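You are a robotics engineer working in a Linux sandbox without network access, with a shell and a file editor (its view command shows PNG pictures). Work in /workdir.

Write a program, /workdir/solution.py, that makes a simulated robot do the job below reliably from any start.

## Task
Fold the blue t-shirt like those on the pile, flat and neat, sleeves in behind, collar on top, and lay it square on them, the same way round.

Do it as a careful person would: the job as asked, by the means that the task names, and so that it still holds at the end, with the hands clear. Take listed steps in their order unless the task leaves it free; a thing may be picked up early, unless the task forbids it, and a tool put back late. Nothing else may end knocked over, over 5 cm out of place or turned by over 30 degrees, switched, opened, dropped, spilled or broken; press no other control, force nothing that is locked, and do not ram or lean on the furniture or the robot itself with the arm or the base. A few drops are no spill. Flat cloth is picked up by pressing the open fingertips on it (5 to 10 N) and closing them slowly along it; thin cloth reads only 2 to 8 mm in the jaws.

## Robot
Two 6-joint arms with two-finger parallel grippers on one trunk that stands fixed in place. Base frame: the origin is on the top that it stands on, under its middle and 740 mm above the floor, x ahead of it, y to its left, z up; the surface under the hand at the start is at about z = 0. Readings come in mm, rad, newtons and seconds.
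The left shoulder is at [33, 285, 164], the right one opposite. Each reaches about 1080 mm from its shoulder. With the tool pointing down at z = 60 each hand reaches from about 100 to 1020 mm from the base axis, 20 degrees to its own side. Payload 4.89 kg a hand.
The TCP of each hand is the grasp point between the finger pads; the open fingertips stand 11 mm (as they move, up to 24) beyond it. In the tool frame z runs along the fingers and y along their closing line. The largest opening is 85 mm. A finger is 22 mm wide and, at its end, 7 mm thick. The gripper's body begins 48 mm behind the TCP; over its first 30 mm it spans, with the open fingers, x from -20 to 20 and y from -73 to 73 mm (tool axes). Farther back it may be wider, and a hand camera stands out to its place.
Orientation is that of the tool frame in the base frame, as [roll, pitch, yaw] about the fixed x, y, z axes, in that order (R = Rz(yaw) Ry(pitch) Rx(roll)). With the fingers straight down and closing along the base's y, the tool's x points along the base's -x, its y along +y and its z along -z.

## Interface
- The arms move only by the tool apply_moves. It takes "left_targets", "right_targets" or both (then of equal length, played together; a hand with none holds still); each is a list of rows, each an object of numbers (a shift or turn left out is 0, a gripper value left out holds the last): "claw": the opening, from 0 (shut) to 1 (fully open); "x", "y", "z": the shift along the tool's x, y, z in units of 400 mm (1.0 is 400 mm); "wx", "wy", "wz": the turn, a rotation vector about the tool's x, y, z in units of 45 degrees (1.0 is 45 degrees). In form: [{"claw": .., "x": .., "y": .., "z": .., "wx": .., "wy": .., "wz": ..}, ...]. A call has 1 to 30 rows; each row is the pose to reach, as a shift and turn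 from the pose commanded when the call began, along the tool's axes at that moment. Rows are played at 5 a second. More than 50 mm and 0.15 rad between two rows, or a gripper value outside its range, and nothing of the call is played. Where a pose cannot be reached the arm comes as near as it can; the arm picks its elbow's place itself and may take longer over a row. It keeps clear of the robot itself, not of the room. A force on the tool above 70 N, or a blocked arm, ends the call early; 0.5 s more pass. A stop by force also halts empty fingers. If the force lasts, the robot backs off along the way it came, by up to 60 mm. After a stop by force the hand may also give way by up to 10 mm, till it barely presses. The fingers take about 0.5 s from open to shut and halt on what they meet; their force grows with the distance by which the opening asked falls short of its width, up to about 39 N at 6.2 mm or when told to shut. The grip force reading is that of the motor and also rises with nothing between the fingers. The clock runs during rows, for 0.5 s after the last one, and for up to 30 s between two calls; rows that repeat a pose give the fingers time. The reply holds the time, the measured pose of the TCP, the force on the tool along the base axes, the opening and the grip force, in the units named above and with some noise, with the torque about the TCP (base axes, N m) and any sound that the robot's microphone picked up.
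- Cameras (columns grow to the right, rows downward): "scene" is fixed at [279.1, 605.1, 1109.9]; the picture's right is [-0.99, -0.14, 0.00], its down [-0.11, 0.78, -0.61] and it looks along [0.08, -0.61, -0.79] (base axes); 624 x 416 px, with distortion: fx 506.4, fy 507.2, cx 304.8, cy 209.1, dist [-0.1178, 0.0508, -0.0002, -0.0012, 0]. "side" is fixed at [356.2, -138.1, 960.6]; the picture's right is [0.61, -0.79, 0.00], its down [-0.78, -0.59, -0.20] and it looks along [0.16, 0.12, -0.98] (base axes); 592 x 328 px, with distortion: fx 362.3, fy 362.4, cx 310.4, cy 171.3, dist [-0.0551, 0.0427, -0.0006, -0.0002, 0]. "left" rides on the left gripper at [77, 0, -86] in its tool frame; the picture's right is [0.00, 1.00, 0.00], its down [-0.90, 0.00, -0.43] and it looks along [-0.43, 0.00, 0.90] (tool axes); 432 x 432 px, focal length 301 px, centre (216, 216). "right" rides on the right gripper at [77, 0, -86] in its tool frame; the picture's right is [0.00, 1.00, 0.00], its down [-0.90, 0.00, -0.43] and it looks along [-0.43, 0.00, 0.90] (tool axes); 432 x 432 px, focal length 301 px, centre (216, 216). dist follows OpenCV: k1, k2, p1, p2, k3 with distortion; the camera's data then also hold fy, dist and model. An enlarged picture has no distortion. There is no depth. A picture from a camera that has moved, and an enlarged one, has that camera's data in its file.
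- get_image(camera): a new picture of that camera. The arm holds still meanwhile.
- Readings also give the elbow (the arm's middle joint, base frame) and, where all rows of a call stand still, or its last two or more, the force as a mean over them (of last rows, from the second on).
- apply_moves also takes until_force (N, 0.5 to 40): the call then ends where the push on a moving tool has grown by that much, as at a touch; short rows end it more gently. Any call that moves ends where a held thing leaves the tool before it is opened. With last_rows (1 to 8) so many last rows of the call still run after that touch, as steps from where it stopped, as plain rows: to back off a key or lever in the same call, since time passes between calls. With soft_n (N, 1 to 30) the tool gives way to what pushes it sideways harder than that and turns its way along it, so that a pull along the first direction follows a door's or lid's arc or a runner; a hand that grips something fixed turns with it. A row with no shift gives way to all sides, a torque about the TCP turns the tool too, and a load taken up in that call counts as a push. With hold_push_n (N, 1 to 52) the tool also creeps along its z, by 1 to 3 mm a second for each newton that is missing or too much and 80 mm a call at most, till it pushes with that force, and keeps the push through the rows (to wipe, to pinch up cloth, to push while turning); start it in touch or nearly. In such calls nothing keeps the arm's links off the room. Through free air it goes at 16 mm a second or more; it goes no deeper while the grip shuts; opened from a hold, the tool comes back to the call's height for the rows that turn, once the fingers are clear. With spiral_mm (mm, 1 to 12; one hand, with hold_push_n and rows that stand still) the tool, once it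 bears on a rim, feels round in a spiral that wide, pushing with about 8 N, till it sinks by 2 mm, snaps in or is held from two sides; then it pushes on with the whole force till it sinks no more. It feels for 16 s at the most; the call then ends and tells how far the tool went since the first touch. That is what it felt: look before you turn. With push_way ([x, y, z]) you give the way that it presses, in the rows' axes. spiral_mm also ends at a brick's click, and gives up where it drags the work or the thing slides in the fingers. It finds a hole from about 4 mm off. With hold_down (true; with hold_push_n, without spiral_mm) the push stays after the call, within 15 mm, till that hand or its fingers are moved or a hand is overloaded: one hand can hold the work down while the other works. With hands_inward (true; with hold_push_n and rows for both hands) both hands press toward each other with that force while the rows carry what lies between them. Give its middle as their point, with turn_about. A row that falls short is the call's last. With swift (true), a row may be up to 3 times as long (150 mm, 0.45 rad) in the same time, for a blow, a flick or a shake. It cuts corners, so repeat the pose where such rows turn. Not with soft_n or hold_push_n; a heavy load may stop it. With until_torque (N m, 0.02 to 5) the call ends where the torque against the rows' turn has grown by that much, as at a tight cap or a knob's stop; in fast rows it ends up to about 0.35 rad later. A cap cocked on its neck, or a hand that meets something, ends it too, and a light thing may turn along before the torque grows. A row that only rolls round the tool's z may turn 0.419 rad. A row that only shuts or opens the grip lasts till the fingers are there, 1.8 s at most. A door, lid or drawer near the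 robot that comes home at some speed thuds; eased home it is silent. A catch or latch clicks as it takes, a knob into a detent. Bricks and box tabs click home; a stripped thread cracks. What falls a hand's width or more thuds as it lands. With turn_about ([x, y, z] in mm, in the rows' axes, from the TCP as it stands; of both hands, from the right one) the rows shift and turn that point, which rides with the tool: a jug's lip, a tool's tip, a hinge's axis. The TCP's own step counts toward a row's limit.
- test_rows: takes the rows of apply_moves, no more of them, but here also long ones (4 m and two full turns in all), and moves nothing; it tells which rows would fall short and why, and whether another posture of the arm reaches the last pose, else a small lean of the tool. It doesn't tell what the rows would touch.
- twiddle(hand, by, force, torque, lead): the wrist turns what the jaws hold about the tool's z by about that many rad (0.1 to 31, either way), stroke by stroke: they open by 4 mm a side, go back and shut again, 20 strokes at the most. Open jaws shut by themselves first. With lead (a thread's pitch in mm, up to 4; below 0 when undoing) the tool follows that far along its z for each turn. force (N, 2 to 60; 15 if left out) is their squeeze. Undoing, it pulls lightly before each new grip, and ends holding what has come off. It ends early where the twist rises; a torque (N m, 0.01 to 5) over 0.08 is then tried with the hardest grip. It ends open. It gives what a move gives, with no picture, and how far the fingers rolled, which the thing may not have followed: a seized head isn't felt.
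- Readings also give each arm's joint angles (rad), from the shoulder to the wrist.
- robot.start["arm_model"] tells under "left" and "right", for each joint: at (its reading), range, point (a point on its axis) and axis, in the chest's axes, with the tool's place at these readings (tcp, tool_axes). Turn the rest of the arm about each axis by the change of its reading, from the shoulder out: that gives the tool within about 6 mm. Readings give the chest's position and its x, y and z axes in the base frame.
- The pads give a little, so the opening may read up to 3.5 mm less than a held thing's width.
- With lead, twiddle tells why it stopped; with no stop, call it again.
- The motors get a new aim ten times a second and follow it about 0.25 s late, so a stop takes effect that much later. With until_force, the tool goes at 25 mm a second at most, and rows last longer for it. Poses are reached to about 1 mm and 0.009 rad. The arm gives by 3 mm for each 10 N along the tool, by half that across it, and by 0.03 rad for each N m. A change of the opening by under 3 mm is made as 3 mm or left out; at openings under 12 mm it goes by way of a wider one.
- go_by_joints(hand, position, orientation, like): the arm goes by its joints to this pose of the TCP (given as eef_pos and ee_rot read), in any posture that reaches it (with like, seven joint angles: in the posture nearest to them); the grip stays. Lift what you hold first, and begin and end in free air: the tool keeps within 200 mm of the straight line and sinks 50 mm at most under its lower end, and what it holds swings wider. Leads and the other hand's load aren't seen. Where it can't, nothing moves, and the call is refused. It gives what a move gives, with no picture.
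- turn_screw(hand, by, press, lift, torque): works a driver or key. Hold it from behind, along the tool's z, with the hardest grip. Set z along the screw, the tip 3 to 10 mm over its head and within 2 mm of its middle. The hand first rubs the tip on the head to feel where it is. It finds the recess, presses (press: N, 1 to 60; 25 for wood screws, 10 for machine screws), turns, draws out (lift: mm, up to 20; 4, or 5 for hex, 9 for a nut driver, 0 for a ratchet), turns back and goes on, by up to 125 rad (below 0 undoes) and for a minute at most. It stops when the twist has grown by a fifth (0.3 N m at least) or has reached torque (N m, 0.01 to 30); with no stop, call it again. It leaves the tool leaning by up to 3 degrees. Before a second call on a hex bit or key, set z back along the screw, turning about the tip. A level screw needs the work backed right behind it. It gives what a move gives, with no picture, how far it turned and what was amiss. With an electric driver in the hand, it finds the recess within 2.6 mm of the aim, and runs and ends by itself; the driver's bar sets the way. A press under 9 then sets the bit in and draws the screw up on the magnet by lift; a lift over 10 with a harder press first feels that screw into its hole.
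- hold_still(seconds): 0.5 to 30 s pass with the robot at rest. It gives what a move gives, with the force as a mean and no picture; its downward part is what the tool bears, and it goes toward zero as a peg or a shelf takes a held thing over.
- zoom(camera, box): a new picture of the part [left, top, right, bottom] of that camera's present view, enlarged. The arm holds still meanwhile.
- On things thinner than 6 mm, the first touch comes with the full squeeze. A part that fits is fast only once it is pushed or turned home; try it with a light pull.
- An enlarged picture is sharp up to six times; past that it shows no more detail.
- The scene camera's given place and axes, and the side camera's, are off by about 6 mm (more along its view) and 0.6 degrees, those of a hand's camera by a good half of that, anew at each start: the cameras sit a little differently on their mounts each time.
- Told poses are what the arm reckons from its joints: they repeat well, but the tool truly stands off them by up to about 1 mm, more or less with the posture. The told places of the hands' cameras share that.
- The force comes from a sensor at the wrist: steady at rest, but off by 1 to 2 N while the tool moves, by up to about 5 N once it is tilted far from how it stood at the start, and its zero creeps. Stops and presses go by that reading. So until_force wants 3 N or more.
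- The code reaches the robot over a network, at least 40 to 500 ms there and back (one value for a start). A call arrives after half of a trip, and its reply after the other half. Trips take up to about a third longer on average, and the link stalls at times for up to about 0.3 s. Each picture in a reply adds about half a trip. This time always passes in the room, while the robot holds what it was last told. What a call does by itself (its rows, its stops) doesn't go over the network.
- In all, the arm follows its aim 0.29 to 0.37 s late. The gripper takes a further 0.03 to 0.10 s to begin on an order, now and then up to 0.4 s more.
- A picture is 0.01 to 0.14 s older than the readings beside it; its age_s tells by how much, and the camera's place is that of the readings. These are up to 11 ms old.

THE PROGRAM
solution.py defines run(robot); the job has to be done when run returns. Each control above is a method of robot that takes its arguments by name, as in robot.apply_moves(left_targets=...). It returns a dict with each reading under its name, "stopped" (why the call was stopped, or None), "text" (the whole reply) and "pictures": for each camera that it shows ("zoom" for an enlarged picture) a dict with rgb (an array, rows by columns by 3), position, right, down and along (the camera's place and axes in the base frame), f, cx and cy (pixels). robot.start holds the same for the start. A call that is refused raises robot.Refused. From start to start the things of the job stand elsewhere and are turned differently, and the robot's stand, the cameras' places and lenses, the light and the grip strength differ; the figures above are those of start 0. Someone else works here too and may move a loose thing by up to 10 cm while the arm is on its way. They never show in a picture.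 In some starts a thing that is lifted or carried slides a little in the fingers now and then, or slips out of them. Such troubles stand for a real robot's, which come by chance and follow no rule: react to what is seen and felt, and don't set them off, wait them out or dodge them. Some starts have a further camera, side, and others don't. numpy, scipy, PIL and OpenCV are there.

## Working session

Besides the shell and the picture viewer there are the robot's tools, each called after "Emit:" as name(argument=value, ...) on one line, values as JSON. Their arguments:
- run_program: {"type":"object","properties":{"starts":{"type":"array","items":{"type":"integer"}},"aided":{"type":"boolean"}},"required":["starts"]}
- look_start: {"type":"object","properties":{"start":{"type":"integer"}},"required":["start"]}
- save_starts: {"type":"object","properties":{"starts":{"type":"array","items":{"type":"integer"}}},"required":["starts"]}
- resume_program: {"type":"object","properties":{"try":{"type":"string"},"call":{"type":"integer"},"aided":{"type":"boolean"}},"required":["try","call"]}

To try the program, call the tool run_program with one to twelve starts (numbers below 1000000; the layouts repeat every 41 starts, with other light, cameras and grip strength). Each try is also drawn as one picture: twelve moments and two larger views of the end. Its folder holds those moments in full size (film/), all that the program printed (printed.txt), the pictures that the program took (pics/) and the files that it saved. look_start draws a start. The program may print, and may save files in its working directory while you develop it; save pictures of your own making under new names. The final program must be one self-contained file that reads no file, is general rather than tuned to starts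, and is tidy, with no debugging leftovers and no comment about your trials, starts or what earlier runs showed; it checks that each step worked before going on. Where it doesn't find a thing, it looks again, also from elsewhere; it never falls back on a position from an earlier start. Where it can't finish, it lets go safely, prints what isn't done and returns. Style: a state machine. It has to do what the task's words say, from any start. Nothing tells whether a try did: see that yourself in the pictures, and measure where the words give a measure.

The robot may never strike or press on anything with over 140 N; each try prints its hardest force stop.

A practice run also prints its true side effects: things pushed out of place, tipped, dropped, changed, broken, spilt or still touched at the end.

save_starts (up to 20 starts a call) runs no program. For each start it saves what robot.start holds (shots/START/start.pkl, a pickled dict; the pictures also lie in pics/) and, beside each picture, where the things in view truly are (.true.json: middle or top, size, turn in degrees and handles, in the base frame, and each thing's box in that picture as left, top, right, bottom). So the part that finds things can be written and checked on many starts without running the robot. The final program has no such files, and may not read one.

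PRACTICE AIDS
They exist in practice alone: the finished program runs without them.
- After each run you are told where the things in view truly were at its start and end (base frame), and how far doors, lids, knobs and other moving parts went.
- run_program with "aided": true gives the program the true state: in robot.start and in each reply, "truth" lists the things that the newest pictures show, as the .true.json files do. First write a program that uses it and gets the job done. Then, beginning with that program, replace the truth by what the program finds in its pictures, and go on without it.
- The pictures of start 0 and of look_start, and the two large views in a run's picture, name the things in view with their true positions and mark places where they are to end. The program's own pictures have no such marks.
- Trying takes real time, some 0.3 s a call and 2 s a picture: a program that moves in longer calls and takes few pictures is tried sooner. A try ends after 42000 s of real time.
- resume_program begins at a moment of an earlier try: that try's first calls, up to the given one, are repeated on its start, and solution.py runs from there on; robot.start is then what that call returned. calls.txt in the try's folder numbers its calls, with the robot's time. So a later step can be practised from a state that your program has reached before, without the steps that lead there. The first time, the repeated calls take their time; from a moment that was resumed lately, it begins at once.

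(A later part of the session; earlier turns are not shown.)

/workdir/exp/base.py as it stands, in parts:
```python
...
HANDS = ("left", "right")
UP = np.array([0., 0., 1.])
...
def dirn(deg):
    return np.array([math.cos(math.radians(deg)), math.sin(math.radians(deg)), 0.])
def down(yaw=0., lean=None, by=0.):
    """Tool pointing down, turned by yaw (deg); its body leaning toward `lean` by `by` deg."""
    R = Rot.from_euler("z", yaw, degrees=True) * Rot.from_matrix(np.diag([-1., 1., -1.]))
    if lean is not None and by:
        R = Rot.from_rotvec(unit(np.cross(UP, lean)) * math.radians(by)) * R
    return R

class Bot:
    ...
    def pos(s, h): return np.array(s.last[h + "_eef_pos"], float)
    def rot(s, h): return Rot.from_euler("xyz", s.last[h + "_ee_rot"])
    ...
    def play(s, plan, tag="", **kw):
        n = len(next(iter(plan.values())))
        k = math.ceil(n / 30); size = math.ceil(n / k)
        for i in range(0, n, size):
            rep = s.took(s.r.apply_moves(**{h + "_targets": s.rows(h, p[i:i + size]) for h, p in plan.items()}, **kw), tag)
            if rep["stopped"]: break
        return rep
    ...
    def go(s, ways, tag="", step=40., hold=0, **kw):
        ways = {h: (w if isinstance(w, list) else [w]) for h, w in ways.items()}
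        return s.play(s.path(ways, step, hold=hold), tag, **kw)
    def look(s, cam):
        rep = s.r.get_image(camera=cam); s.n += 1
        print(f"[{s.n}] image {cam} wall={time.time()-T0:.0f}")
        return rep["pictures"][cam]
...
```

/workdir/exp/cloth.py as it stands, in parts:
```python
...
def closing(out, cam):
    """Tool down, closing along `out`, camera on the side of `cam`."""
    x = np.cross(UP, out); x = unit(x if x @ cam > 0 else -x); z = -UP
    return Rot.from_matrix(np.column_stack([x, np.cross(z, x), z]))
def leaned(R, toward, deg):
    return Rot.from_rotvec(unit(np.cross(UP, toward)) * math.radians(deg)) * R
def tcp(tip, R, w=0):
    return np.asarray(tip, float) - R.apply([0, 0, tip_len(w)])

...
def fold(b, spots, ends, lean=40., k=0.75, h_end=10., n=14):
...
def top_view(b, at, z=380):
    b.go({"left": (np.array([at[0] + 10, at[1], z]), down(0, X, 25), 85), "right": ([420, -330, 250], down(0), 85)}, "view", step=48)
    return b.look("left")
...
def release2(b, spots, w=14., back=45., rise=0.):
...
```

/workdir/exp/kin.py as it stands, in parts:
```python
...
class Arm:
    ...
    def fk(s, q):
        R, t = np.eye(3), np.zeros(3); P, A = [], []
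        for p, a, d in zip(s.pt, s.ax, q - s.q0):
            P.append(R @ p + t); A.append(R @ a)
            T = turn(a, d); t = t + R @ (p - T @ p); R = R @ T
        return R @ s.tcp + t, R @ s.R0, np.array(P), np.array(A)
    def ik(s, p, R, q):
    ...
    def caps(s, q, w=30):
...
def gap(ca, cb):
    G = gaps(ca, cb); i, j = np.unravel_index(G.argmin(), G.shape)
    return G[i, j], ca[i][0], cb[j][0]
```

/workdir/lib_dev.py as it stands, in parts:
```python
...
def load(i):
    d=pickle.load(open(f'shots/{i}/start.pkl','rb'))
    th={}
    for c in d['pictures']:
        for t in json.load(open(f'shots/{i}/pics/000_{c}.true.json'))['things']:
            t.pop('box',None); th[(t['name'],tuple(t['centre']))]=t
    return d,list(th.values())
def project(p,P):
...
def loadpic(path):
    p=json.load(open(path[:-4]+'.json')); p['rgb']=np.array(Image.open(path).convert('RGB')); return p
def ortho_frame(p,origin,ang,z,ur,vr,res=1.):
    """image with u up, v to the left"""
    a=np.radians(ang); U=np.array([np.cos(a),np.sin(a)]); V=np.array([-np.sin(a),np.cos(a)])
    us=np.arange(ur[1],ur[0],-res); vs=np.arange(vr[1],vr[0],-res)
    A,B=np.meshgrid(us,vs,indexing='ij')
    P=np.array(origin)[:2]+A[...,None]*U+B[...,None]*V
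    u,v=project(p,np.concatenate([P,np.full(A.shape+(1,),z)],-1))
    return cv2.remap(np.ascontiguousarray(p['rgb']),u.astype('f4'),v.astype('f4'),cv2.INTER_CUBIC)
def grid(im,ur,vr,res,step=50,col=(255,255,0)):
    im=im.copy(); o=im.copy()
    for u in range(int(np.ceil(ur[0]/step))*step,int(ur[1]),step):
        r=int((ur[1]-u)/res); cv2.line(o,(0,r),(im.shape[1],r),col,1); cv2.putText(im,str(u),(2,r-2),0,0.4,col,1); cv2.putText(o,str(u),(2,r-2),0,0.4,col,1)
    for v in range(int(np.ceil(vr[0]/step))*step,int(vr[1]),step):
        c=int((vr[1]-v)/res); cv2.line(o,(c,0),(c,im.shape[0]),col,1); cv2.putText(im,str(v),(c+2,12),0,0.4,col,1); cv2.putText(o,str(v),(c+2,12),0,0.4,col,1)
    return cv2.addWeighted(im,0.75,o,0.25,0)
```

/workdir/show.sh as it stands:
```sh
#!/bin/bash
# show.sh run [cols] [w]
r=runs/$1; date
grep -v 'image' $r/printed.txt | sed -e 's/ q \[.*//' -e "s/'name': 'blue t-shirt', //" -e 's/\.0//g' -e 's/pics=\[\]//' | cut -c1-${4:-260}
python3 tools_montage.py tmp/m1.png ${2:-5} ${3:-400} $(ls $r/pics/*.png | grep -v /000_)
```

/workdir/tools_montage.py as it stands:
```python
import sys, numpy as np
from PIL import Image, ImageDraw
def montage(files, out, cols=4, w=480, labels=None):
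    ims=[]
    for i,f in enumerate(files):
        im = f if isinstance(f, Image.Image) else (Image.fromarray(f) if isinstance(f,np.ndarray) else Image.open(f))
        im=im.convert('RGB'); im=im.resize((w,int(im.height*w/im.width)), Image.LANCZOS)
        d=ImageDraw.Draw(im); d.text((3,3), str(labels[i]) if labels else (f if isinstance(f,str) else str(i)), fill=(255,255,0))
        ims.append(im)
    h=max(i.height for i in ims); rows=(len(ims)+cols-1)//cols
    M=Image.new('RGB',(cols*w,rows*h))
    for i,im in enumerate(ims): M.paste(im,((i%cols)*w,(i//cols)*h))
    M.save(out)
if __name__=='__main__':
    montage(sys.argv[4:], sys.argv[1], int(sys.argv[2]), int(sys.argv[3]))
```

```bash
cd /workdir; ls runs/009_start0; cat > tmp/an.py <<'E'
import pickle,re,glob
exec(open('exp/base.py').read());exec(open('exp/cloth.py').read());exec(open('exp/kin.py').read())
out,q0,start=pickle.load(open(glob.glob('runs/009_start0/**/probe.pkl',recursive=True)[0],'rb'))
arms={h:Arm(start,h) for h in HANDS}
res=[]
for tag,ways,txt in out:
    m=re.findall(r'(left|right) hand would fall short: rows? (\d+)[^(]*\(row \d+: ([^;]*); short by ([\d.]+)',txt)
    if not m: res.append((tag,'ok',txt[:60]));continue
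    k=min(int(x[1]) for x in m)-1
    if k==0: res.append((tag,'first',m[0][2]));continue
    q=dict(q0);bad=False
    for h,w in ways.items():
        for i in range(k+1):
            if i==0:
                x,M,_,_=arms[h].fk(q[h]);Ra=Rot.from_matrix(M);wv=(Ra.inv()*Rot.from_quat(w[0][1])).as_rotvec()
                for f in np.linspace(.1,1,10):
                    r=arms[h].ik(x+(w[0][0]-x)*f,Ra*Rot.from_rotvec(wv*f),q[h]); q[h]=q[h] if r is None else r
            r=arms[h].ik(w[i][0],Rot.from_quat(w[i][1]),q[h])
            if r is None: bad=True
            else: q[h]=r
    C={h:arms[h].caps(q[h],20) for h in HANDS}
    if tag=='pair':
        g=gap(C['left'],C['right']); res.append((tag,m[0][2],f'{g[1]}-{g[2]} {g[0]:.0f}',bad))
    else:
        h=list(ways)[0];o='left' if h=='right' else 'right'
        g=gap(C[h],C[o]); gs=gap(C[h][5:],C[h][:3]); gp=gap(C[h][2:],[('post',np.array([0,0,0.]),np.array([0,0,900.]),0)])
        res.append((tag,h,m[0][2][-28:],f'o {g[1]}-{g[2]} {g[0]:.0f} | s {gs[1]}-{gs[2]} {gs[0]:.0f} | p {gp[1]} {gp[0]:.0f}',np.round(ways[h][k][0]).astype(int).tolist(),'q3 %.2f'%q[h][2],'NOIK' if bad else ''))
import collections
print(collections.Counter([r[:3] for r in res if r[1] in('ok','first')]))
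print(sorted([r[2] for r in res if r[0]=='pair' and r[1] not in('ok','first')]))
for r in sorted([r for r in res if r[0]=='one' and r[1] not in('ok','first')],key=lambda r:(r[2],r[1]))[::2]: print(*r[1:])
E
python3 tmp/an.py
```

```text
calls.txt
film
film.png
pics
printed.txt
probe.pkl
solution.py
Counter({('pair', 'ok', 'every row is in reach'): 51, ('one', 'first', 'the arm would meet the other arm'): 40, ('one', 'ok', 'every row is in reach'): 9, ('pair', 'first', "the arm would meet the robot's body"): 6, ('one', 'first', 'joint 6 at its end (1 is at the shoulder)'): 5, ('one', 'first', "the arm would meet the robot's body"): 4, ('pair', 'first', 'joint 3 at its end (1 is at the shoulder)'): 3, ('pair', 'first', 'joint 6 at its end (1 is at the shoulder)'): 1})
['elbow-elbow 96', 'shoulder-w3 167', 'w2-w3 -1', 'w2-w3 -2', 'w2-w3 -2', 'w2-w3 1', 'w2-w3 4', 'w3-w2 -3', 'w3-w3 44']
right  that pose from this posture o elbow-shoulder 278 | s finger-shoulder 73 | p upper 110 [239, -357, 268] q3 2.41 NOIK
left  would meet the robot's body o knuckle-shoulder 122 | s w2-upper 230 | p w2 -34 [60, -3, 119] q3 2.09 
left  would meet the robot's body o knuckle-shoulder 189 | s w2-upper 175 | p knuckle -8 [59, 13, 128] q3 2.33 
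left  would meet the robot's body o cam-upper 161 | s w2-upper 234 | p w3 -36 [26, -14, 255] q3 2.07 
left  would meet the robot's body o w3-upper 136 | s w2-upper 231 | p w2 -15 [46, 20, 106] q3 2.09 
left  would meet the robot's body o cam-upper 169 | s w2-upper 234 | p w3 -7 [18, 9, 291] q3 2.07 
left  would meet the robot's body o cam-upper 154 | s w2-upper 244 | p w3 -15 [7, 7, 275] q3 2.02 
left  would meet the robot's body o w3-upper 155 | s w2-upper 241 | p w2 0 [29, 8, 166] q3 2.03 
left  would meet the robot's body o w3-upper 129 | s w2-upper 250 | p cam -11 [56, 20, 154] q3 1.98 
left  would meet the robot's body o cam-shoulder 162 | s w2-upper 141 | p cam -17 [50, 3, 110] q3 2.45 
right  would meet the robot's body o finger-shoulder 194 | s w2-upper 157 | p finger 11 [29, -7, 158] q3 2.39 
right  would meet the robot's body o elbow-upper 277 | s finger-shoulder 24 | p elbow 69 [241, -335, 235] q3 2.35 
right  would meet the robot's body o cam-shoulder 90 | s w2-upper 189 | p knuckle 16 [76, 25, 46] q3 2.28 
right  would meet the robot's body o upper-shoulder 391 | s cam-shoulder 16 | p upper 172 [201, -325, 158] q3 2.53 
right  would meet the robot's body o knuckle-shoulder 330 | s knuckle-shoulder 22 | p cam 127 [1, -168, 70] q3 2.78 
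right  would meet the robot's body o elbow-upper 223 | s finger-shoulder 124 | p elbow -14 [253, -503, 269] q3 2.33 
right  would meet the robot's body o w3-shoulder 328 | s w2-upper 29 | p w3 129 [22, -147, 49] q3 2.79 
right  would meet the robot's body o w3-upper 419 | s cam-shoulder 9 | p w2 235 [122, -317, 140] q3 2.55 
right  would meet the robot's body o upper-shoulder 411 | s finger-shoulder 23 | p upper 200 [163, -286, 249] q3 2.31 
right  would meet the robot's body o elbow-elbow 319 | s w2-upper -4 | p elbow 89 [339, -400, 46] q3 2.88 
right  would meet the robot's body o shoulder-shoulder 411 | s knuckle-shoulder 23 | p upper 217 [216, -288, 83] q3 2.67 
right  would meet the robot's body o shoulder-shoulder 407 | s knuckle-shoulder 13 | p upper 236 [187, -266, 138] q3 2.67 
right  would meet the robot's body o knuckle-shoulder 158 | s w2-upper 221 | p cam -8 [60, 2, 181] q3 2.14 
right  would meet the robot's body o upper-shoulder 406 | s cam-shoulder 12 | p upper 179 [256, -344, 123] q3 2.64 
right  would meet the robot's body o elbow-upper 320 | s knuckle-shoulder 50 | p elbow 110 [221, -270, 202] q3 2.49 NOIK
right  would meet the robot's body o elbow-upper 196 | s finger-base 38 | p elbow -10 [137, -443, 277] q3 2.23 
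right  would meet the robot's body o knuckle-shoulder 395 | s cam-shoulder 14 | p upper 236 [200, -210, 96] q3 2.69 
right  would meet the robot's body o knuckle-upper 176 | s w2-upper 239 | p w3 -14 [7, 7, 281] q3 2.05 
right  would meet the robot's body o elbow-upper 305 | s w1-base 3 | p elbow 95 [340, -417, 118] q3 2.85 
right  would meet the robot's body o shoulder-shoulder 412 | s cam-shoulder -16 | p upper 214 [205, -316, 92] q3 2.72 
right  would meet the robot's body o cam-shoulder 129 | s w2-upper 125 | p knuckle 26 [64, 29, 29] q3 2.50 
right  would meet the robot's body o elbow-elbow 354 | s w2-upper 29 | p elbow 154 [301, -485, 30] q3 2.78 
right  would meet the robot's body o cam-shoulder 190 | s w2-upper 194 | p w3 -14 [24, -105, 114] q3 2.26 
right  would meet the robot's body o cam-upper 151 | s w2-upper 242 | p knuckle -17 [15, 13, 204] q3 2.03 
right  would meet the robot's body o elbow-shoulder 306 | s knuckle-shoulder 38 | p upper 130 [188, -399, 216] q3 2.50 NOIK
left arm would meet the other arm o knuckle-shoulder 23 | s w2-upper 253 | p w2 37 [109, -182, 148] q3 1.98 
left arm would meet the other arm o cam-shoulder 7 | s w2-upper 254 | p w2 2 [66, -105, 93] q3 1.95 
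left arm would meet the other arm o cam-shoulder 23 | s w2-upper 290 | p elbow 82 [252, -293, 101] q3 1.50 
left arm would meet the other arm o cam-upper -9 | s w2-upper 282 | p w2 21 [83, -157, 229] q3 1.63 
left arm would meet the other arm o cam-upper 16 | s w2-upper 269 | p w2 -14 [95, -132, 168] q3 1.84 
left arm would meet the other arm o knuckle-shoulder 26 | s w2-upper 288 | p elbow 81 [170, -304, 60] q3 1.62 
left arm would meet the other arm o w3-shoulder 18 | s w2-upper 237 | p w2 -2 [6, -178, 54] q3 2.07 
left arm would meet the other arm o w3-upper -4 | s w2-upper 289 | p fore 119 [214, -263, 200] q3 1.36 
right arm would meet the other arm o w3-upper 25 | s w2-upper 285 | p w2 122 [172, 221, 222] q3 1.49 
right arm would meet the other arm o w3-upper -25 | s w2-upper 285 | p elbow 107 [207, 189, 92] q3 1.53 
right s end (1 is at the shoulder) o knuckle-shoulder 112 | s w2-upper 250 | p w2 99 [181, 84, 82] q3 1.98 
```

```bash
cd /workdir; cat >> tmp/an.py <<'E'
def reach(h,p,R,q):
    x,M,_,_=arms[h].fk(q);Ra=Rot.from_matrix(M);wv=(Ra.inv()*R).as_rotvec()
    for f in np.linspace(.1,1,10):
        r=arms[h].ik(x+(p-x)*f,Ra*Rot.from_rotvec(wv*f),q); q=q if r is None else r
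    return q
print('-----')
L=[]
for tag,ways,txt in out:
    if tag=='pair' and txt.startswith('every'):
        C={h:arms[h].caps(reach(h,w[-1][0],Rot.from_quat(w[-1][1]),q0[h]),20) for h,w in ways.items()}
        g=gap(C['left'],C['right']);L.append(f'{g[1]}-{g[2]} {g[0]:.0f}')
print(sorted(L))
J=Arm.J
for l in open('runs/008_start0/printed.txt').read().split('[7] fold')[1].split('\n')[1:3]: print(l)
ql,qr=[np.array(eval(l.split(' q ')[1]))[J] for l in open('runs/008_start0/printed.txt').read().split('[7] fold')[1].split('\n')[1:3]]
print(gap(arms['left'].caps(ql),arms['right'].caps(qr)))
E
python3 tmp/an.py | sed -n '/-----/,$p'; grep -A1 -n "^7 \|^33 " runs/008_start0/calls.txt
```

```text
-----
['finger-finger 7', 'finger-finger 7', 'finger-finger 8', 'finger-finger 8', 'finger-finger 9', 'finger-finger 9', 'finger-finger 9', 'finger-finger 9', 'finger-finger 9', 'finger-finger 9', 'finger-finger 9', 'finger-finger 9', 'finger-finger 9', 'w2-w3 -18', 'w2-w3 -28', 'w2-w3 -50', 'w2-w3 -55', 'w3-w3 -0', 'w3-w3 -1', 'w3-w3 -1', 'w3-w3 -1', 'w3-w3 -10', 'w3-w3 -11', 'w3-w3 -14', 'w3-w3 -18', 'w3-w3 -19', 'w3-w3 -19', 'w3-w3 -2', 'w3-w3 -20', 'w3-w3 -3', 'w3-w3 -3', 'w3-w3 -31', 'w3-w3 -4', 'w3-w3 -4', 'w3-w3 -5', 'w3-w3 -6', 'w3-w3 -6', 'w3-w3 -8', 'w3-w3 -8', 'w3-w3 0', 'w3-w3 1', 'w3-w3 1', 'w3-w3 1', 'w3-w3 3', 'w3-w3 3', 'w3-w3 4', 'w3-w3 7', 'w3-w3 8', 'w3-w3 8', 'w3-w3 9', 'w3-w3 9']
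     left [514.7, 96.9, 134.3] F [1.2, -1.5, -1.1] open 4.9 6.2 q [0.19, 0.264, 0.0, 1.859, 1.96, 1.157, -3.058]
     right [379.4, 115.4, 130.7] F [-1.0, -0.7, 0.3] open 3.5 7.2 q [0.948, 0.559, 0.0, 1.398, 1.674, 1.913, 1.016]
(np.float64(24.078158324231993), 'w2', 'w3')
7:7 13.8 s get_image
8-8 14.2 s get_image
--
33:33 66.8 s apply_moves
34-34 67.0 s get_image
```

```bash
cd /workdir; cat >> exp/cloth.py <<'E'
def pinch3(b, spots, w=34., z=4., push=7., high=70., dw=4., lag=1.3, thick=4.):
    b.go({h: (tcp(p + o * w / 2 + UP * high, R, w), R, w) for h, (p, o, R) in spots.items()}, "over", step=48)
    b.go({h: (tcp(p + o * w / 2 + UP * z, R, w), R, w) for h, (p, o, R) in spots.items()}, "down", step=20)
    b.play({h: [(b.pos(h), b.rot(h), w)] * 2 for h in spots}, "press", hold_push_n=push)
    plan = {}
    n = math.ceil(w / dw + lag)
    for h, (p, o, R) in spots.items():
        P = b.pos(h)
        plan[h] = [(P - o * min(dw * i, w - thick) / 2, R, float(np.clip(w - dw * (i - lag), 0, w))) for i in range(1, n + 3)]
    return b.play(plan, "pinch", hold_push_n=push)

def held_path(spots, keys):
    """keys: (centre of the tips, turn about z in deg, pitch toward `out` in deg)"""
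    c0 = np.mean([p for p, o, R in spots.values()], 0); ways = {}
    for h, (p, o, R) in spots.items():
        ways[h] = []
        for c, a, pitch in keys:
            Z = Rot.from_euler("z", a, degrees=True); Ri = Z * leaned(R, o, pitch)
            ways[h].append((tcp(c + Z.apply(p - c0), Ri), Ri, 0))
    return ways
E
cat > exp/e4.py <<'E'
def run(robot):
    b = Bot(robot)
    O = np.array([436.5, -207, 0]); U = dirn(87.6); V = dirn(177.6)
    at = lambda u, v: O + U * u + V * v
    Rl = leaned(closing(U, V), -V, 14); Rr = leaned(closing(U, V), V, 8)
    b.go({"left": ([560, 0, 200], down(0), 30), "right": ([330, -250, 200], down(0), 30)}, "pre", step=48)
    spots = {"left": (at(24, -64), -U, Rl), "right": (at(24, 70), -U, Rr)}
    pinch3(b, spots, w=30, z=10)
    b.look("left"); b.look("right")
    fold(b, spots, {"left": at(392, -64), "right": at(392, 70)}, k=0.65, h_end=14, n=22, lean=35)
    b.look("left"); b.look("right")
    release2(b, spots, w=16)
    b.look("left"); b.look("right")
    top_view(b, at(300, 0), 280)
    b.go({"left": ([560, 200, 200], down(0), 30), "right": ([330, -50, 200], down(0), 30)}, "pre", step=48)
    spots = {"left": (at(384, -66), U, Rl), "right": (at(384, 72), U, Rr)}
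    pinch3(b, spots, w=48, z=18, thick=8)
    b.look("left"); b.look("right")
    c = at(384, 3); L = 180
    keys = [(c - U * L * (1 - math.cos(t)) + UP * (5 + L * .95 * math.sin(t)), 0, 0) for t in np.linspace(.15, math.pi / 2, 10)]
    keys += [(c - U * L + UP * 280, 0, 0)]
    b.go(held_path(spots, keys), "lift", step=30)
    b.look("side"); b.look("scene")
    P = np.array([326, -408, 62.]); D = dirn(-2); rot = -2 + 180 - 87.6
    foot = P - D * 125
    b.go(held_path(spots, [(c - U * L + UP * 280 + (foot + UP * 218 - (c - U * L + UP * 280)) * f, rot * f, 0) for f in np.linspace(.1, 1, 10)]), "carry", step=30)
    b.look("side"); b.look("scene")
    end = P + D * (105 - 52) + UP * 12
    keys = [(foot + (end - foot) * (1 - math.cos(t)) * .5 + (end - foot) * math.sin(t) * .5 + UP * 185 * (.5 * math.cos(t) + .5 * (1 - math.sin(t))), rot, -40 * t / (math.pi / 2)) for t in np.linspace(0, math.pi / 2, 14)]
    b.go(held_path(spots, keys), "lay", step=30)
    b.look("left"); b.look("right"); b.look("scene")
    release2(b, {h: (None, -D, None) for h in spots}, w=24, back=60)
    b.go({"left": ([560, 0, 250], down(0), 85), "right": (P + UP * 200 + D * 20, down(0, X, 25), 85)}, "view", step=48)
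    b.look("right"); robot.zoom(camera="scene", box=[280, 100, 420, 200])
E
cat exp/base.py exp/cloth.py exp/e4.py > solution.py
```

```text
(no output)
```

Emit:
resume_program(try="runs/006_start0", call=26, aided=true)

```text
start 0: the program ran to its end; ended at 110 s after 36 calls; force stops 0; side effects: none; picture: runs/010_start0/film.png
truly, at the start (base frame, mm): blue t-shirt middle [446.0, 24.0, 2.0], its own corners (two of the hem, then the upper outer ends) [[603.0, -214.0, 2.0], [270.0, -200.0, 2.0], [199.0, 149.0, 3.0], [703.0, 128.0, 3.0]], the middle of its top edge [455.0, 227.0, 2.0], 100% lying open; folded blue t-shirt middle [324.0, -409.0, 52.0], turned -92.0 degrees; folded blue t-shirt middle [330.0, -404.0, 31.0], turned -90.0 degrees
truly, at the end (base frame, mm): blue t-shirt middle [265.0, -284.0, 42.0], its own corners (two of the hem, then the upper outer ends) [[251.0, -188.0, 3.0], [276.0, -220.0, 48.0], [307.0, -267.0, 30.0], [259.0, -286.0, 55.0]], the middle of its top edge [186.0, -252.0, 10.0], 20% lying open; folded blue t-shirt middle [324.0, -409.0, 52.0], turned -92.0 degrees; folded blue t-shirt middle [330.0, -404.0, 31.0], turned -90.0 degrees; folded blue t-shirt middle [324.0, -412.0, 10.0], turned -93.0 degrees
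 F [0.0, 0.0, -0.2] open 5.9 15.9 q [-0.672, -1.009, 0.0, 2.173, 1.136, 1.433, -1.737]
     truth {'name': 'blue t-shirt', 'centre': [273.0, -294.0, 222.0], 'corners': [[362.0, -263.0, 174.0], [268.0, -200.0, 259.0], [192.0, -320.0, 247.0], [254.0, -384.0, 158.0]], 'top_z': 303.0, 'own_corners': [[251.0, -246.0, 266.0], [229.0, -306.0, 255.0], [286.0, -269.0, 264.0], [266.0, -325.0, 237.0]], 'lies_open': 0.12, 'neck': [234.0, -258.0, 207.0]}
[27] image side wall=989
[28] image scene wall=999
[29] lay t=101.9 wall=1029 stop=None pics=[]
     left [275.9, -253.3, 297.9] F [4.7, 6.8, -0.7] open 6.6 15.9 q [0.995, 0.377, 0.0, 1.306, 1.843, 1.356, 2.232]
     right [238.1, -346.9, 303.2] F [-3.5, -6.7, -1.5] open 5.9 15.4 q [-0.712, -1.023, 0.0, 2.173, 1.117, 1.414, -1.782]
     truth {'name': 'blue t-shirt', 'centre': [267.0, -306.0, 217.0], 'corners': [[352.0, -269.0, 162.0], [248.0, -220.0, 251.0], [189.0, -330.0, 242.0], [255.0, -399.0, 163.0]], 'top_z': 301.0, 'own_corners': [[235.0, -268.0, 259.0], [230.0, -307.0, 253.0], [274.0, -286.0, 258.0], [265.0, -333.0, 232.0]], 'lies_open': 0.11, 'neck': [231.0, -279.0, 192.0]}
[30] image left wall=1036
[31] image right wall=1045
[32] image scene wall=1053
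[33] release t=106.0 wall=1094 stop=None pics=[]
     left [326.9, -254.0, 358.4] F [3.6, 5.8, -1.7] open 24.1 0.1 q [0.932, 0.424, 0.0, 1.084, 1.658, 1.347, 2.175]
     right [305.6, -353.3, 363.0] F [-3.5, -6.0, 0.2] open 24.1 0.0 q [-0.483, -0.738, 0.0, 1.988, 1.251, 1.408, -1.552]
     truth {'name': 'blue t-shirt', 'centre': [265.0, -284.0, 42.0], 'corners': [[356.0, -305.0, 13.0], [290.0, -167.0, 6.0], [174.0, -216.0, 2.0], [253.0, -389.0, 94.0]], 'top_z': 127.0, 'own_corners': [[251.0, -188.0, 3.0], [276.0, -220.0, 48.0], [307.0, -267.0, 30.0], [259.0, -286.0, 55.0]], 'lies_open': 0.2, 'neck': [186.0, -252.0, 10.0]}
[34] view t=109.0 wall=1097 stop=None pics=[]
     left [561.2, 1.3, 257.0] F [-0.5, -0.7, 0.0] open 85.0 0.1 q [0.497, 0.37, 0.0, 1.356, 1.723, 1.592, 0.494]
     right [344.7, -410.8, 262.1] F [0.1, 0.0, 0.6] open 85.0 0.0 q [-0.314, -0.269, 0.0, 1.974, 1.278, 1.726, -0.276]
     truth {'name': 'blue t-shirt', 'centre': [265.0, -284.0, 42.0], 'corners': [[356.0, -305.0, 13.0], [290.0, -167.0, 6.0], [174.0, -216.0, 2.0], [253.0, -389.0, 94.0]], 'top_z': 127.0, 'own_corners': [[251.0, -188.0, 3.0], [276.0, -220.0, 48.0], [307.0, -267.0, 30.0], [259.0, -286.0, 55.0]], 'lies_open': 0.2, 'neck': [186.0, -252.0, 10.0]}
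[35] image right wall=1097
```

```bash
cd /workdir; ./show.sh 010_start0 5 400 | grep -A3 "pinch\|fold\|lift\|carry" | grep -v "^--"
```

```text
[5] pinch t=54.9 wall=79 stop=None 
     left [506.5, -188.5, 28.9] F [0.3, -2.8, 6.9] open 3.1 32.6
     right [364.9, -181.5, 28.6] F [0.9, -1.1, 6] open 2.4 39
     truth {'centre': [442, 19, 7], 'corners': [[539, 213, 5], [359, 213, 11], [347, -193, 7], [526, -198, 9]], 'top_z': 24, 'own_corners': [[484, -201, 19], [395, -182, 22], [484, 126, 19], [419, 123, 18]], 'lies_open': 0.53, 'neck': [458, 220, 2]}
[8] fold t=61 wall=195 stop=None 
     left [522.7, 195.9, 31.8] F [1.8, -1.1, 0.5] open 2.8 32.5
     right [380.4, 200.9, 32.7] F [-1.4, -0.4, 1.4] open 2.4 39
     truth {'centre': [448, 106, 12], 'corners': [[536, 11, 19], [537, 214, 7], [356, 213, 8], [357, 11, 8]], 'top_z': 36, 'own_corners': [[487, 188, 23], [410, 200, 20], [485, 132, 17], [418, 127, 16]], 'lies_open': 0.28, 'neck': [456, 221, 2]}
[20] pinch t=90.6 wall=740 stop=None 
     left [522.5, 178.1, 34.2] F [1.4, 0.1, 7.1] open 7.7 18.9
     right [380.5, 185.1, 33.8] F [-0.1, 1.4, 7.4] open 7.3 19.9
     truth {'centre': [448, 139, 11], 'corners': [[519, 249, 2], [380, 242, 14], [356, 52, 7], [534, 49, 21]], 'top_z': 36, 'own_corners': [[498, 213, 16], [410, 219, 10], [487, 167, 12], [420, 162, 14]], 'lies_open': 0.26, 'neck': [462, 244, 4]}
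[23] lift t=95.1 wall=871 stop=None 
     left [515.7, -6.7, 300.7] F [-0.2, -0.7, -1.1] open 7.3 17.5
     right [369, -1.5, 300.4] F [0.1, 0, -0.3] open 6.3 16.7
     truth {'centre': [444, -15, 223], 'corners': [[536, 31, 261], [376, 53, 251], [354, -47, 159], [518, -83, 174]], 'top_z': 299, 'own_corners': [[491, 29, 265], [402, 25, 256], [480, -13, 265], [411, -16, 242]], 'lies_open': 0.15, 'neck': [459, 49, 225]}
[26] carry t=99.8 wall=979 stop=None 
     left [293.1, -236, 304.5] F [1, 0.7, 0] open 7.3 16.4
     right [237.5, -347, 303.3] F [0, 0, -0.2] open 5.9 15.9
     truth {'centre': [273, -294, 222], 'corners': [[362, -263, 174], [268, -200, 259], [192, -320, 247], [254, -384, 158]], 'top_z': 303, 'own_corners': [[251, -246, 266], [229, -306, 255], [286, -269, 264], [266, -325, 237]], 'lies_open': 0.12, 'neck': [234,
```

View /workdir/tmp/m1.png

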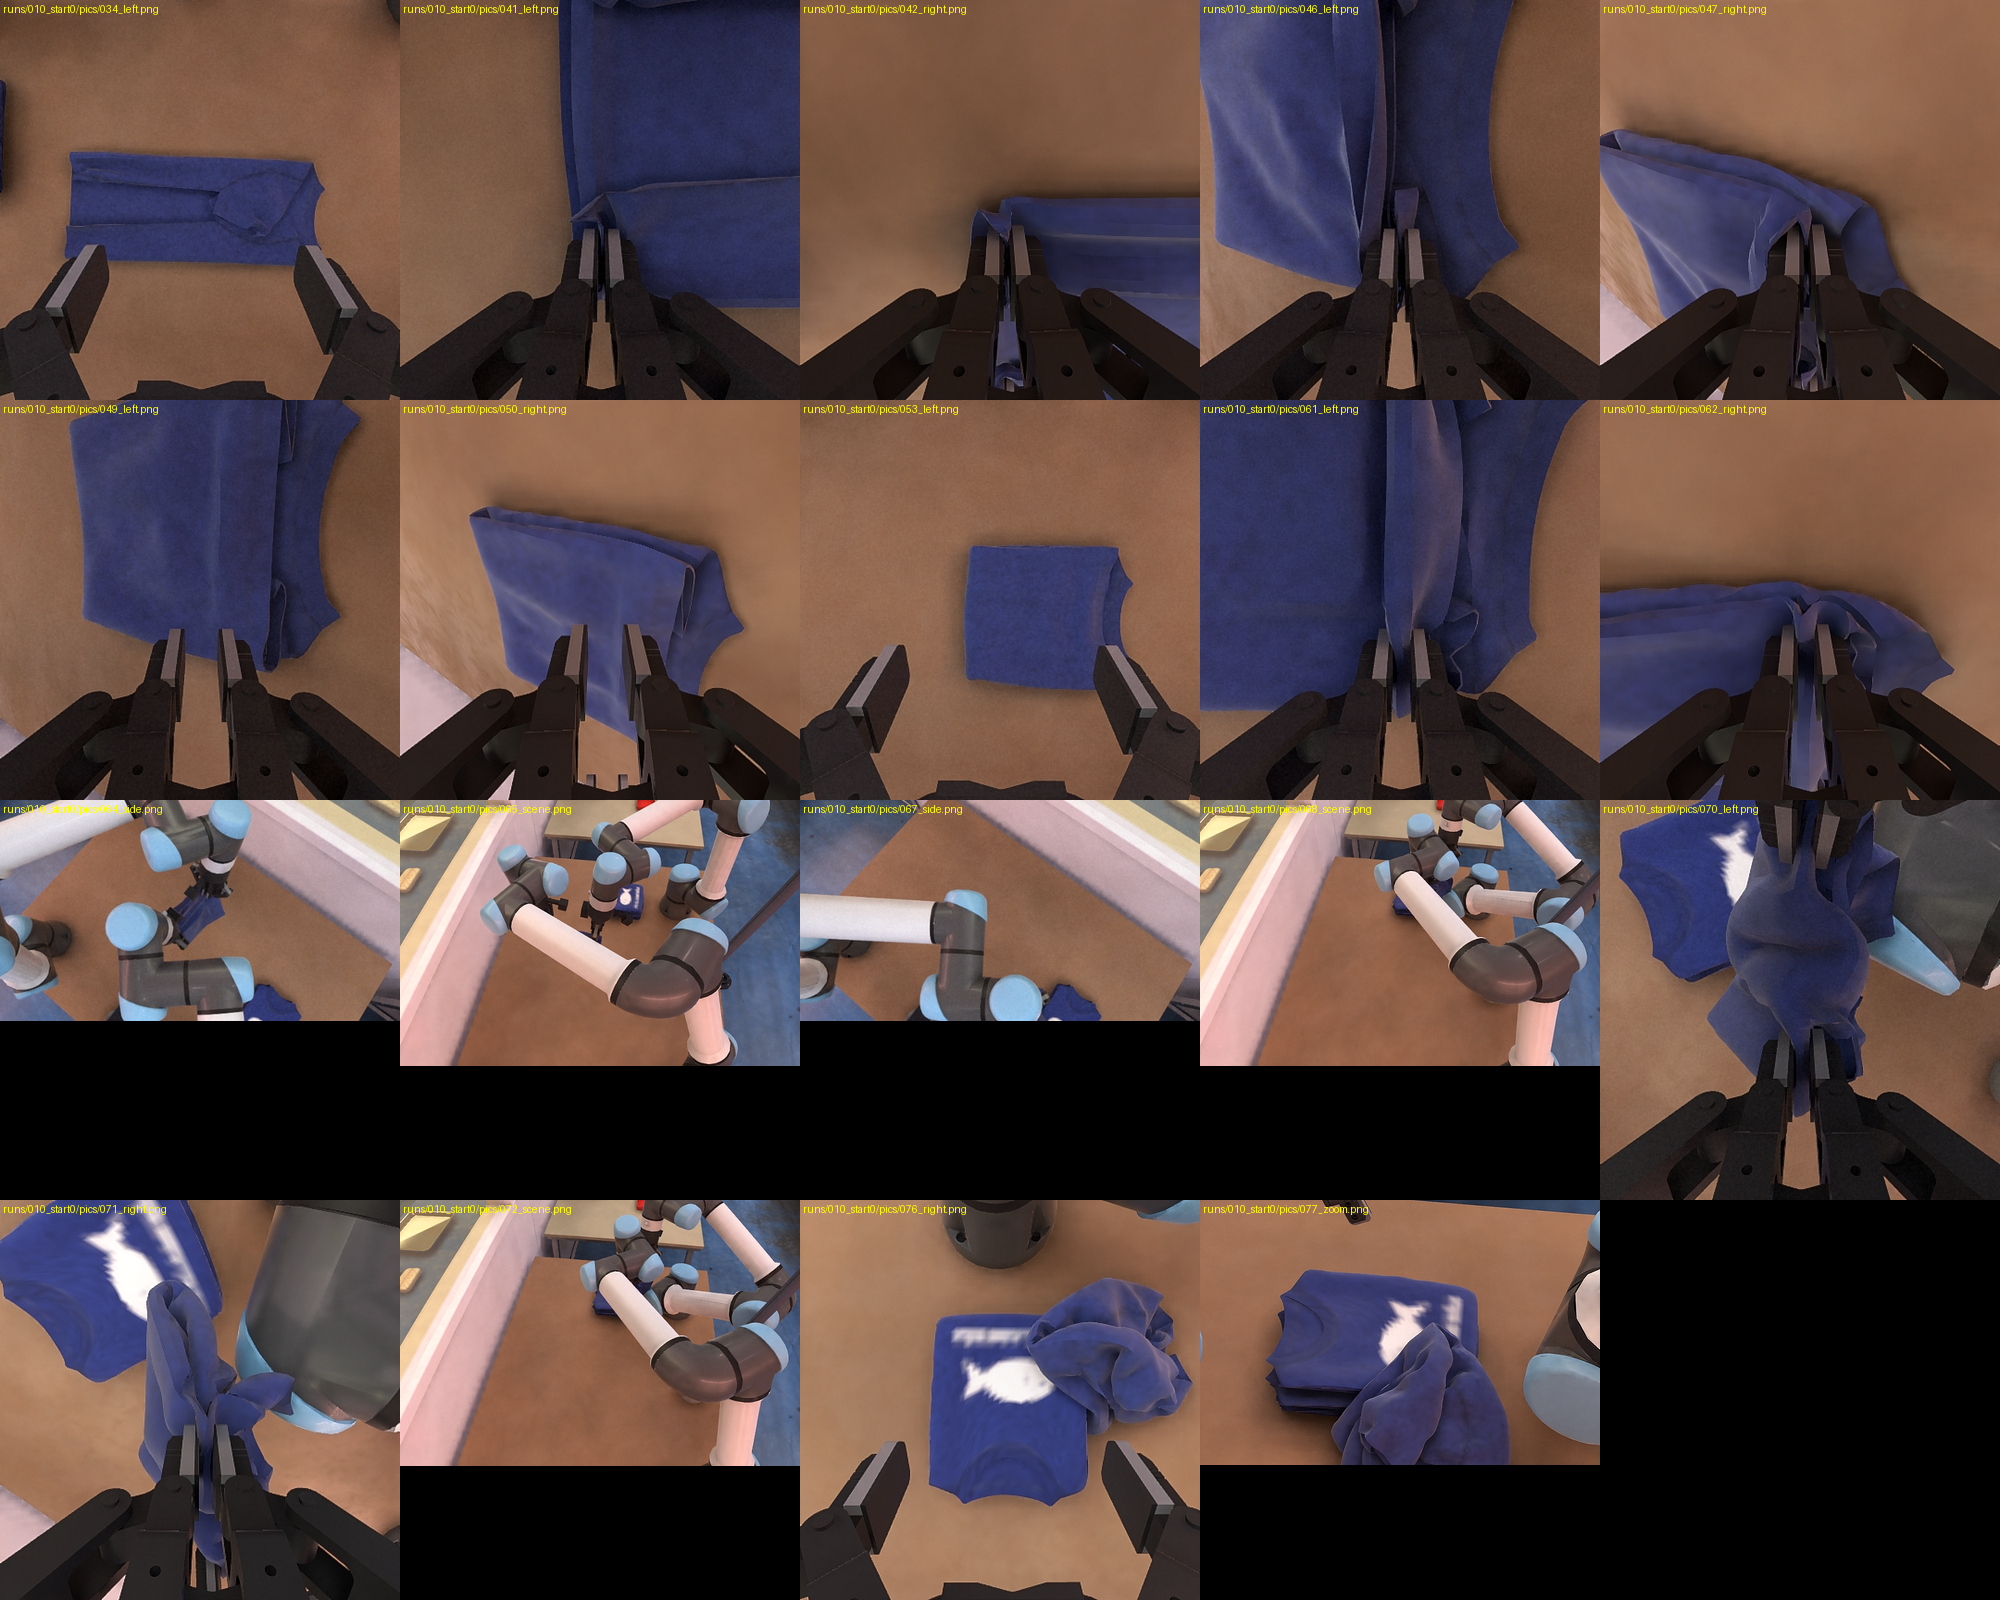

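```bash
cd /workdir; cat runs/010_start0/calls.txt | sed -n '26,50p' | tr '\n' ';'; ./show.sh 010_start0 | grep -A3 "release t=6"; python3 - <<'E'
from lib_dev import *
from tools_montage import montage
ur=(200,520);vr=(-150,150)
a=grid(ortho_frame(loadpic(f'runs/010_start0/pics/053_left.png'),(436.5,-207),87.6,14,ur,vr,0.5),ur,vr,0.5)
montage([a]+[f'runs/010_start0/pics/{n}.png' for n in ('049_left','050_right')],'tmp/m2.png',3,640)
E
```

```text
26 44.6 s get_image;27 46.7 s apply_moves;28 48.8 s apply_moves;29 50.4 s apply_moves;30 51.7 s apply_moves;31 54.9 s apply_moves;32 55.1 s get_image;33 55.5 s get_image;34 61.0 s apply_moves;35 61.2 s get_image;36 61.6 s get_image;37 64.8 s apply_moves;38 65.1 s get_image;39 65.5 s get_image;40 69.1 s apply_moves;41 69.3 s get_image;42 71.8 s apply_moves;43 74.1 s apply_moves;44 75.6 s apply_moves;45 76.9 s apply_moves;46 90.6 s apply_moves;47 90.9 s get_image;48 91.2 s get_image;49 95.1 s apply_moves;50 95.4 s get_image;[11] release t=64.8 wall=261 stop=None 
     left [523.6, 235.9, 94.5] F [2.3, -1, -1.6] open 16.1 0.1
     right [381.8, 240, 96.3] F [-1.1, 0, 0.8] open 16.4 0.1
     truth {'centre': [448, 143, 12], 'corners': [[539, 254, 5], [357, 252, 6], [356, 49, 6], [534, 44, 19]], 'top_z': 36, 'own_corners': [[491, 241, 15], [411, 244, 7], [486, 167, 17], [419, 165, 16]], 'lies_open': 0.28, 'neck': [458, 259, 2]}
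```

View /workdir/tmp/m2.png

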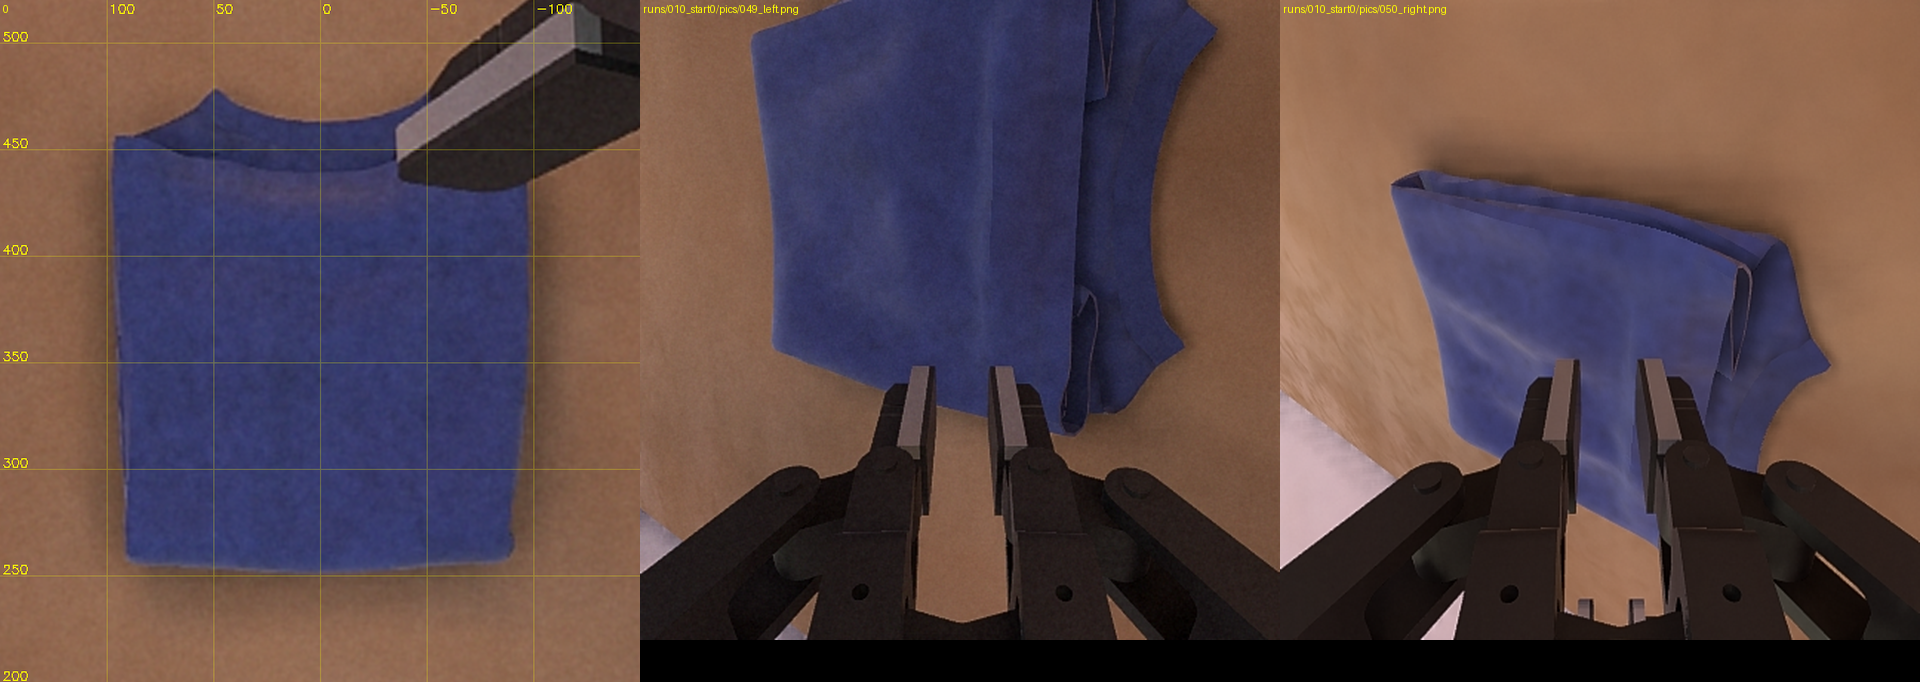

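```bash
cd /workdir; python3 - <<'E'
from lib_dev import *
from tools_montage import montage
# draw candidate lines parallel to the wall (x,z) into several views of layout 0 / 6 / 8
ims=[]
for i,c in [(0,'scene'),(0,'side'),(41,'scene'),(41,'side'),(0,'left'),(0,'right')]:
    d,_=load(i); p=d['pictures'][c]; im=cv2.resize(p['rgb'],None,fx=1.5,fy=1.5,interpolation=cv2.INTER_CUBIC)
    ys=np.linspace(-900,700,60)
    for x,z,col in [(790,0,(255,0,0)),(820,0,(255,128,0)),(820,150,(0,255,0)),(820,300,(0,0,255)),(820,450,(255,0,255))]:
        u,v=project(p,np.stack([np.full(60,x),ys,np.full(60,z)],-1))
        for a,b in zip(u,v):
            if a>0: cv2.circle(im,(int(a*1.5),int(b*1.5)),1,col,-1)
    ims.append(im); print(i,c,p['position'])
montage(ims,'tmp/m2.png',3,640)
E
```

```text
0 scene [ 279.1  605.1 1109.9]
0 side [ 356.2 -138.1  960.6]
41 scene [ 139.7 -399.3  781.5]
41 side [  93.8   36.3 1257.7]
0 left [517.2 176.3 340.8]
0 right [ 582.5 -254.4  359. ]
```

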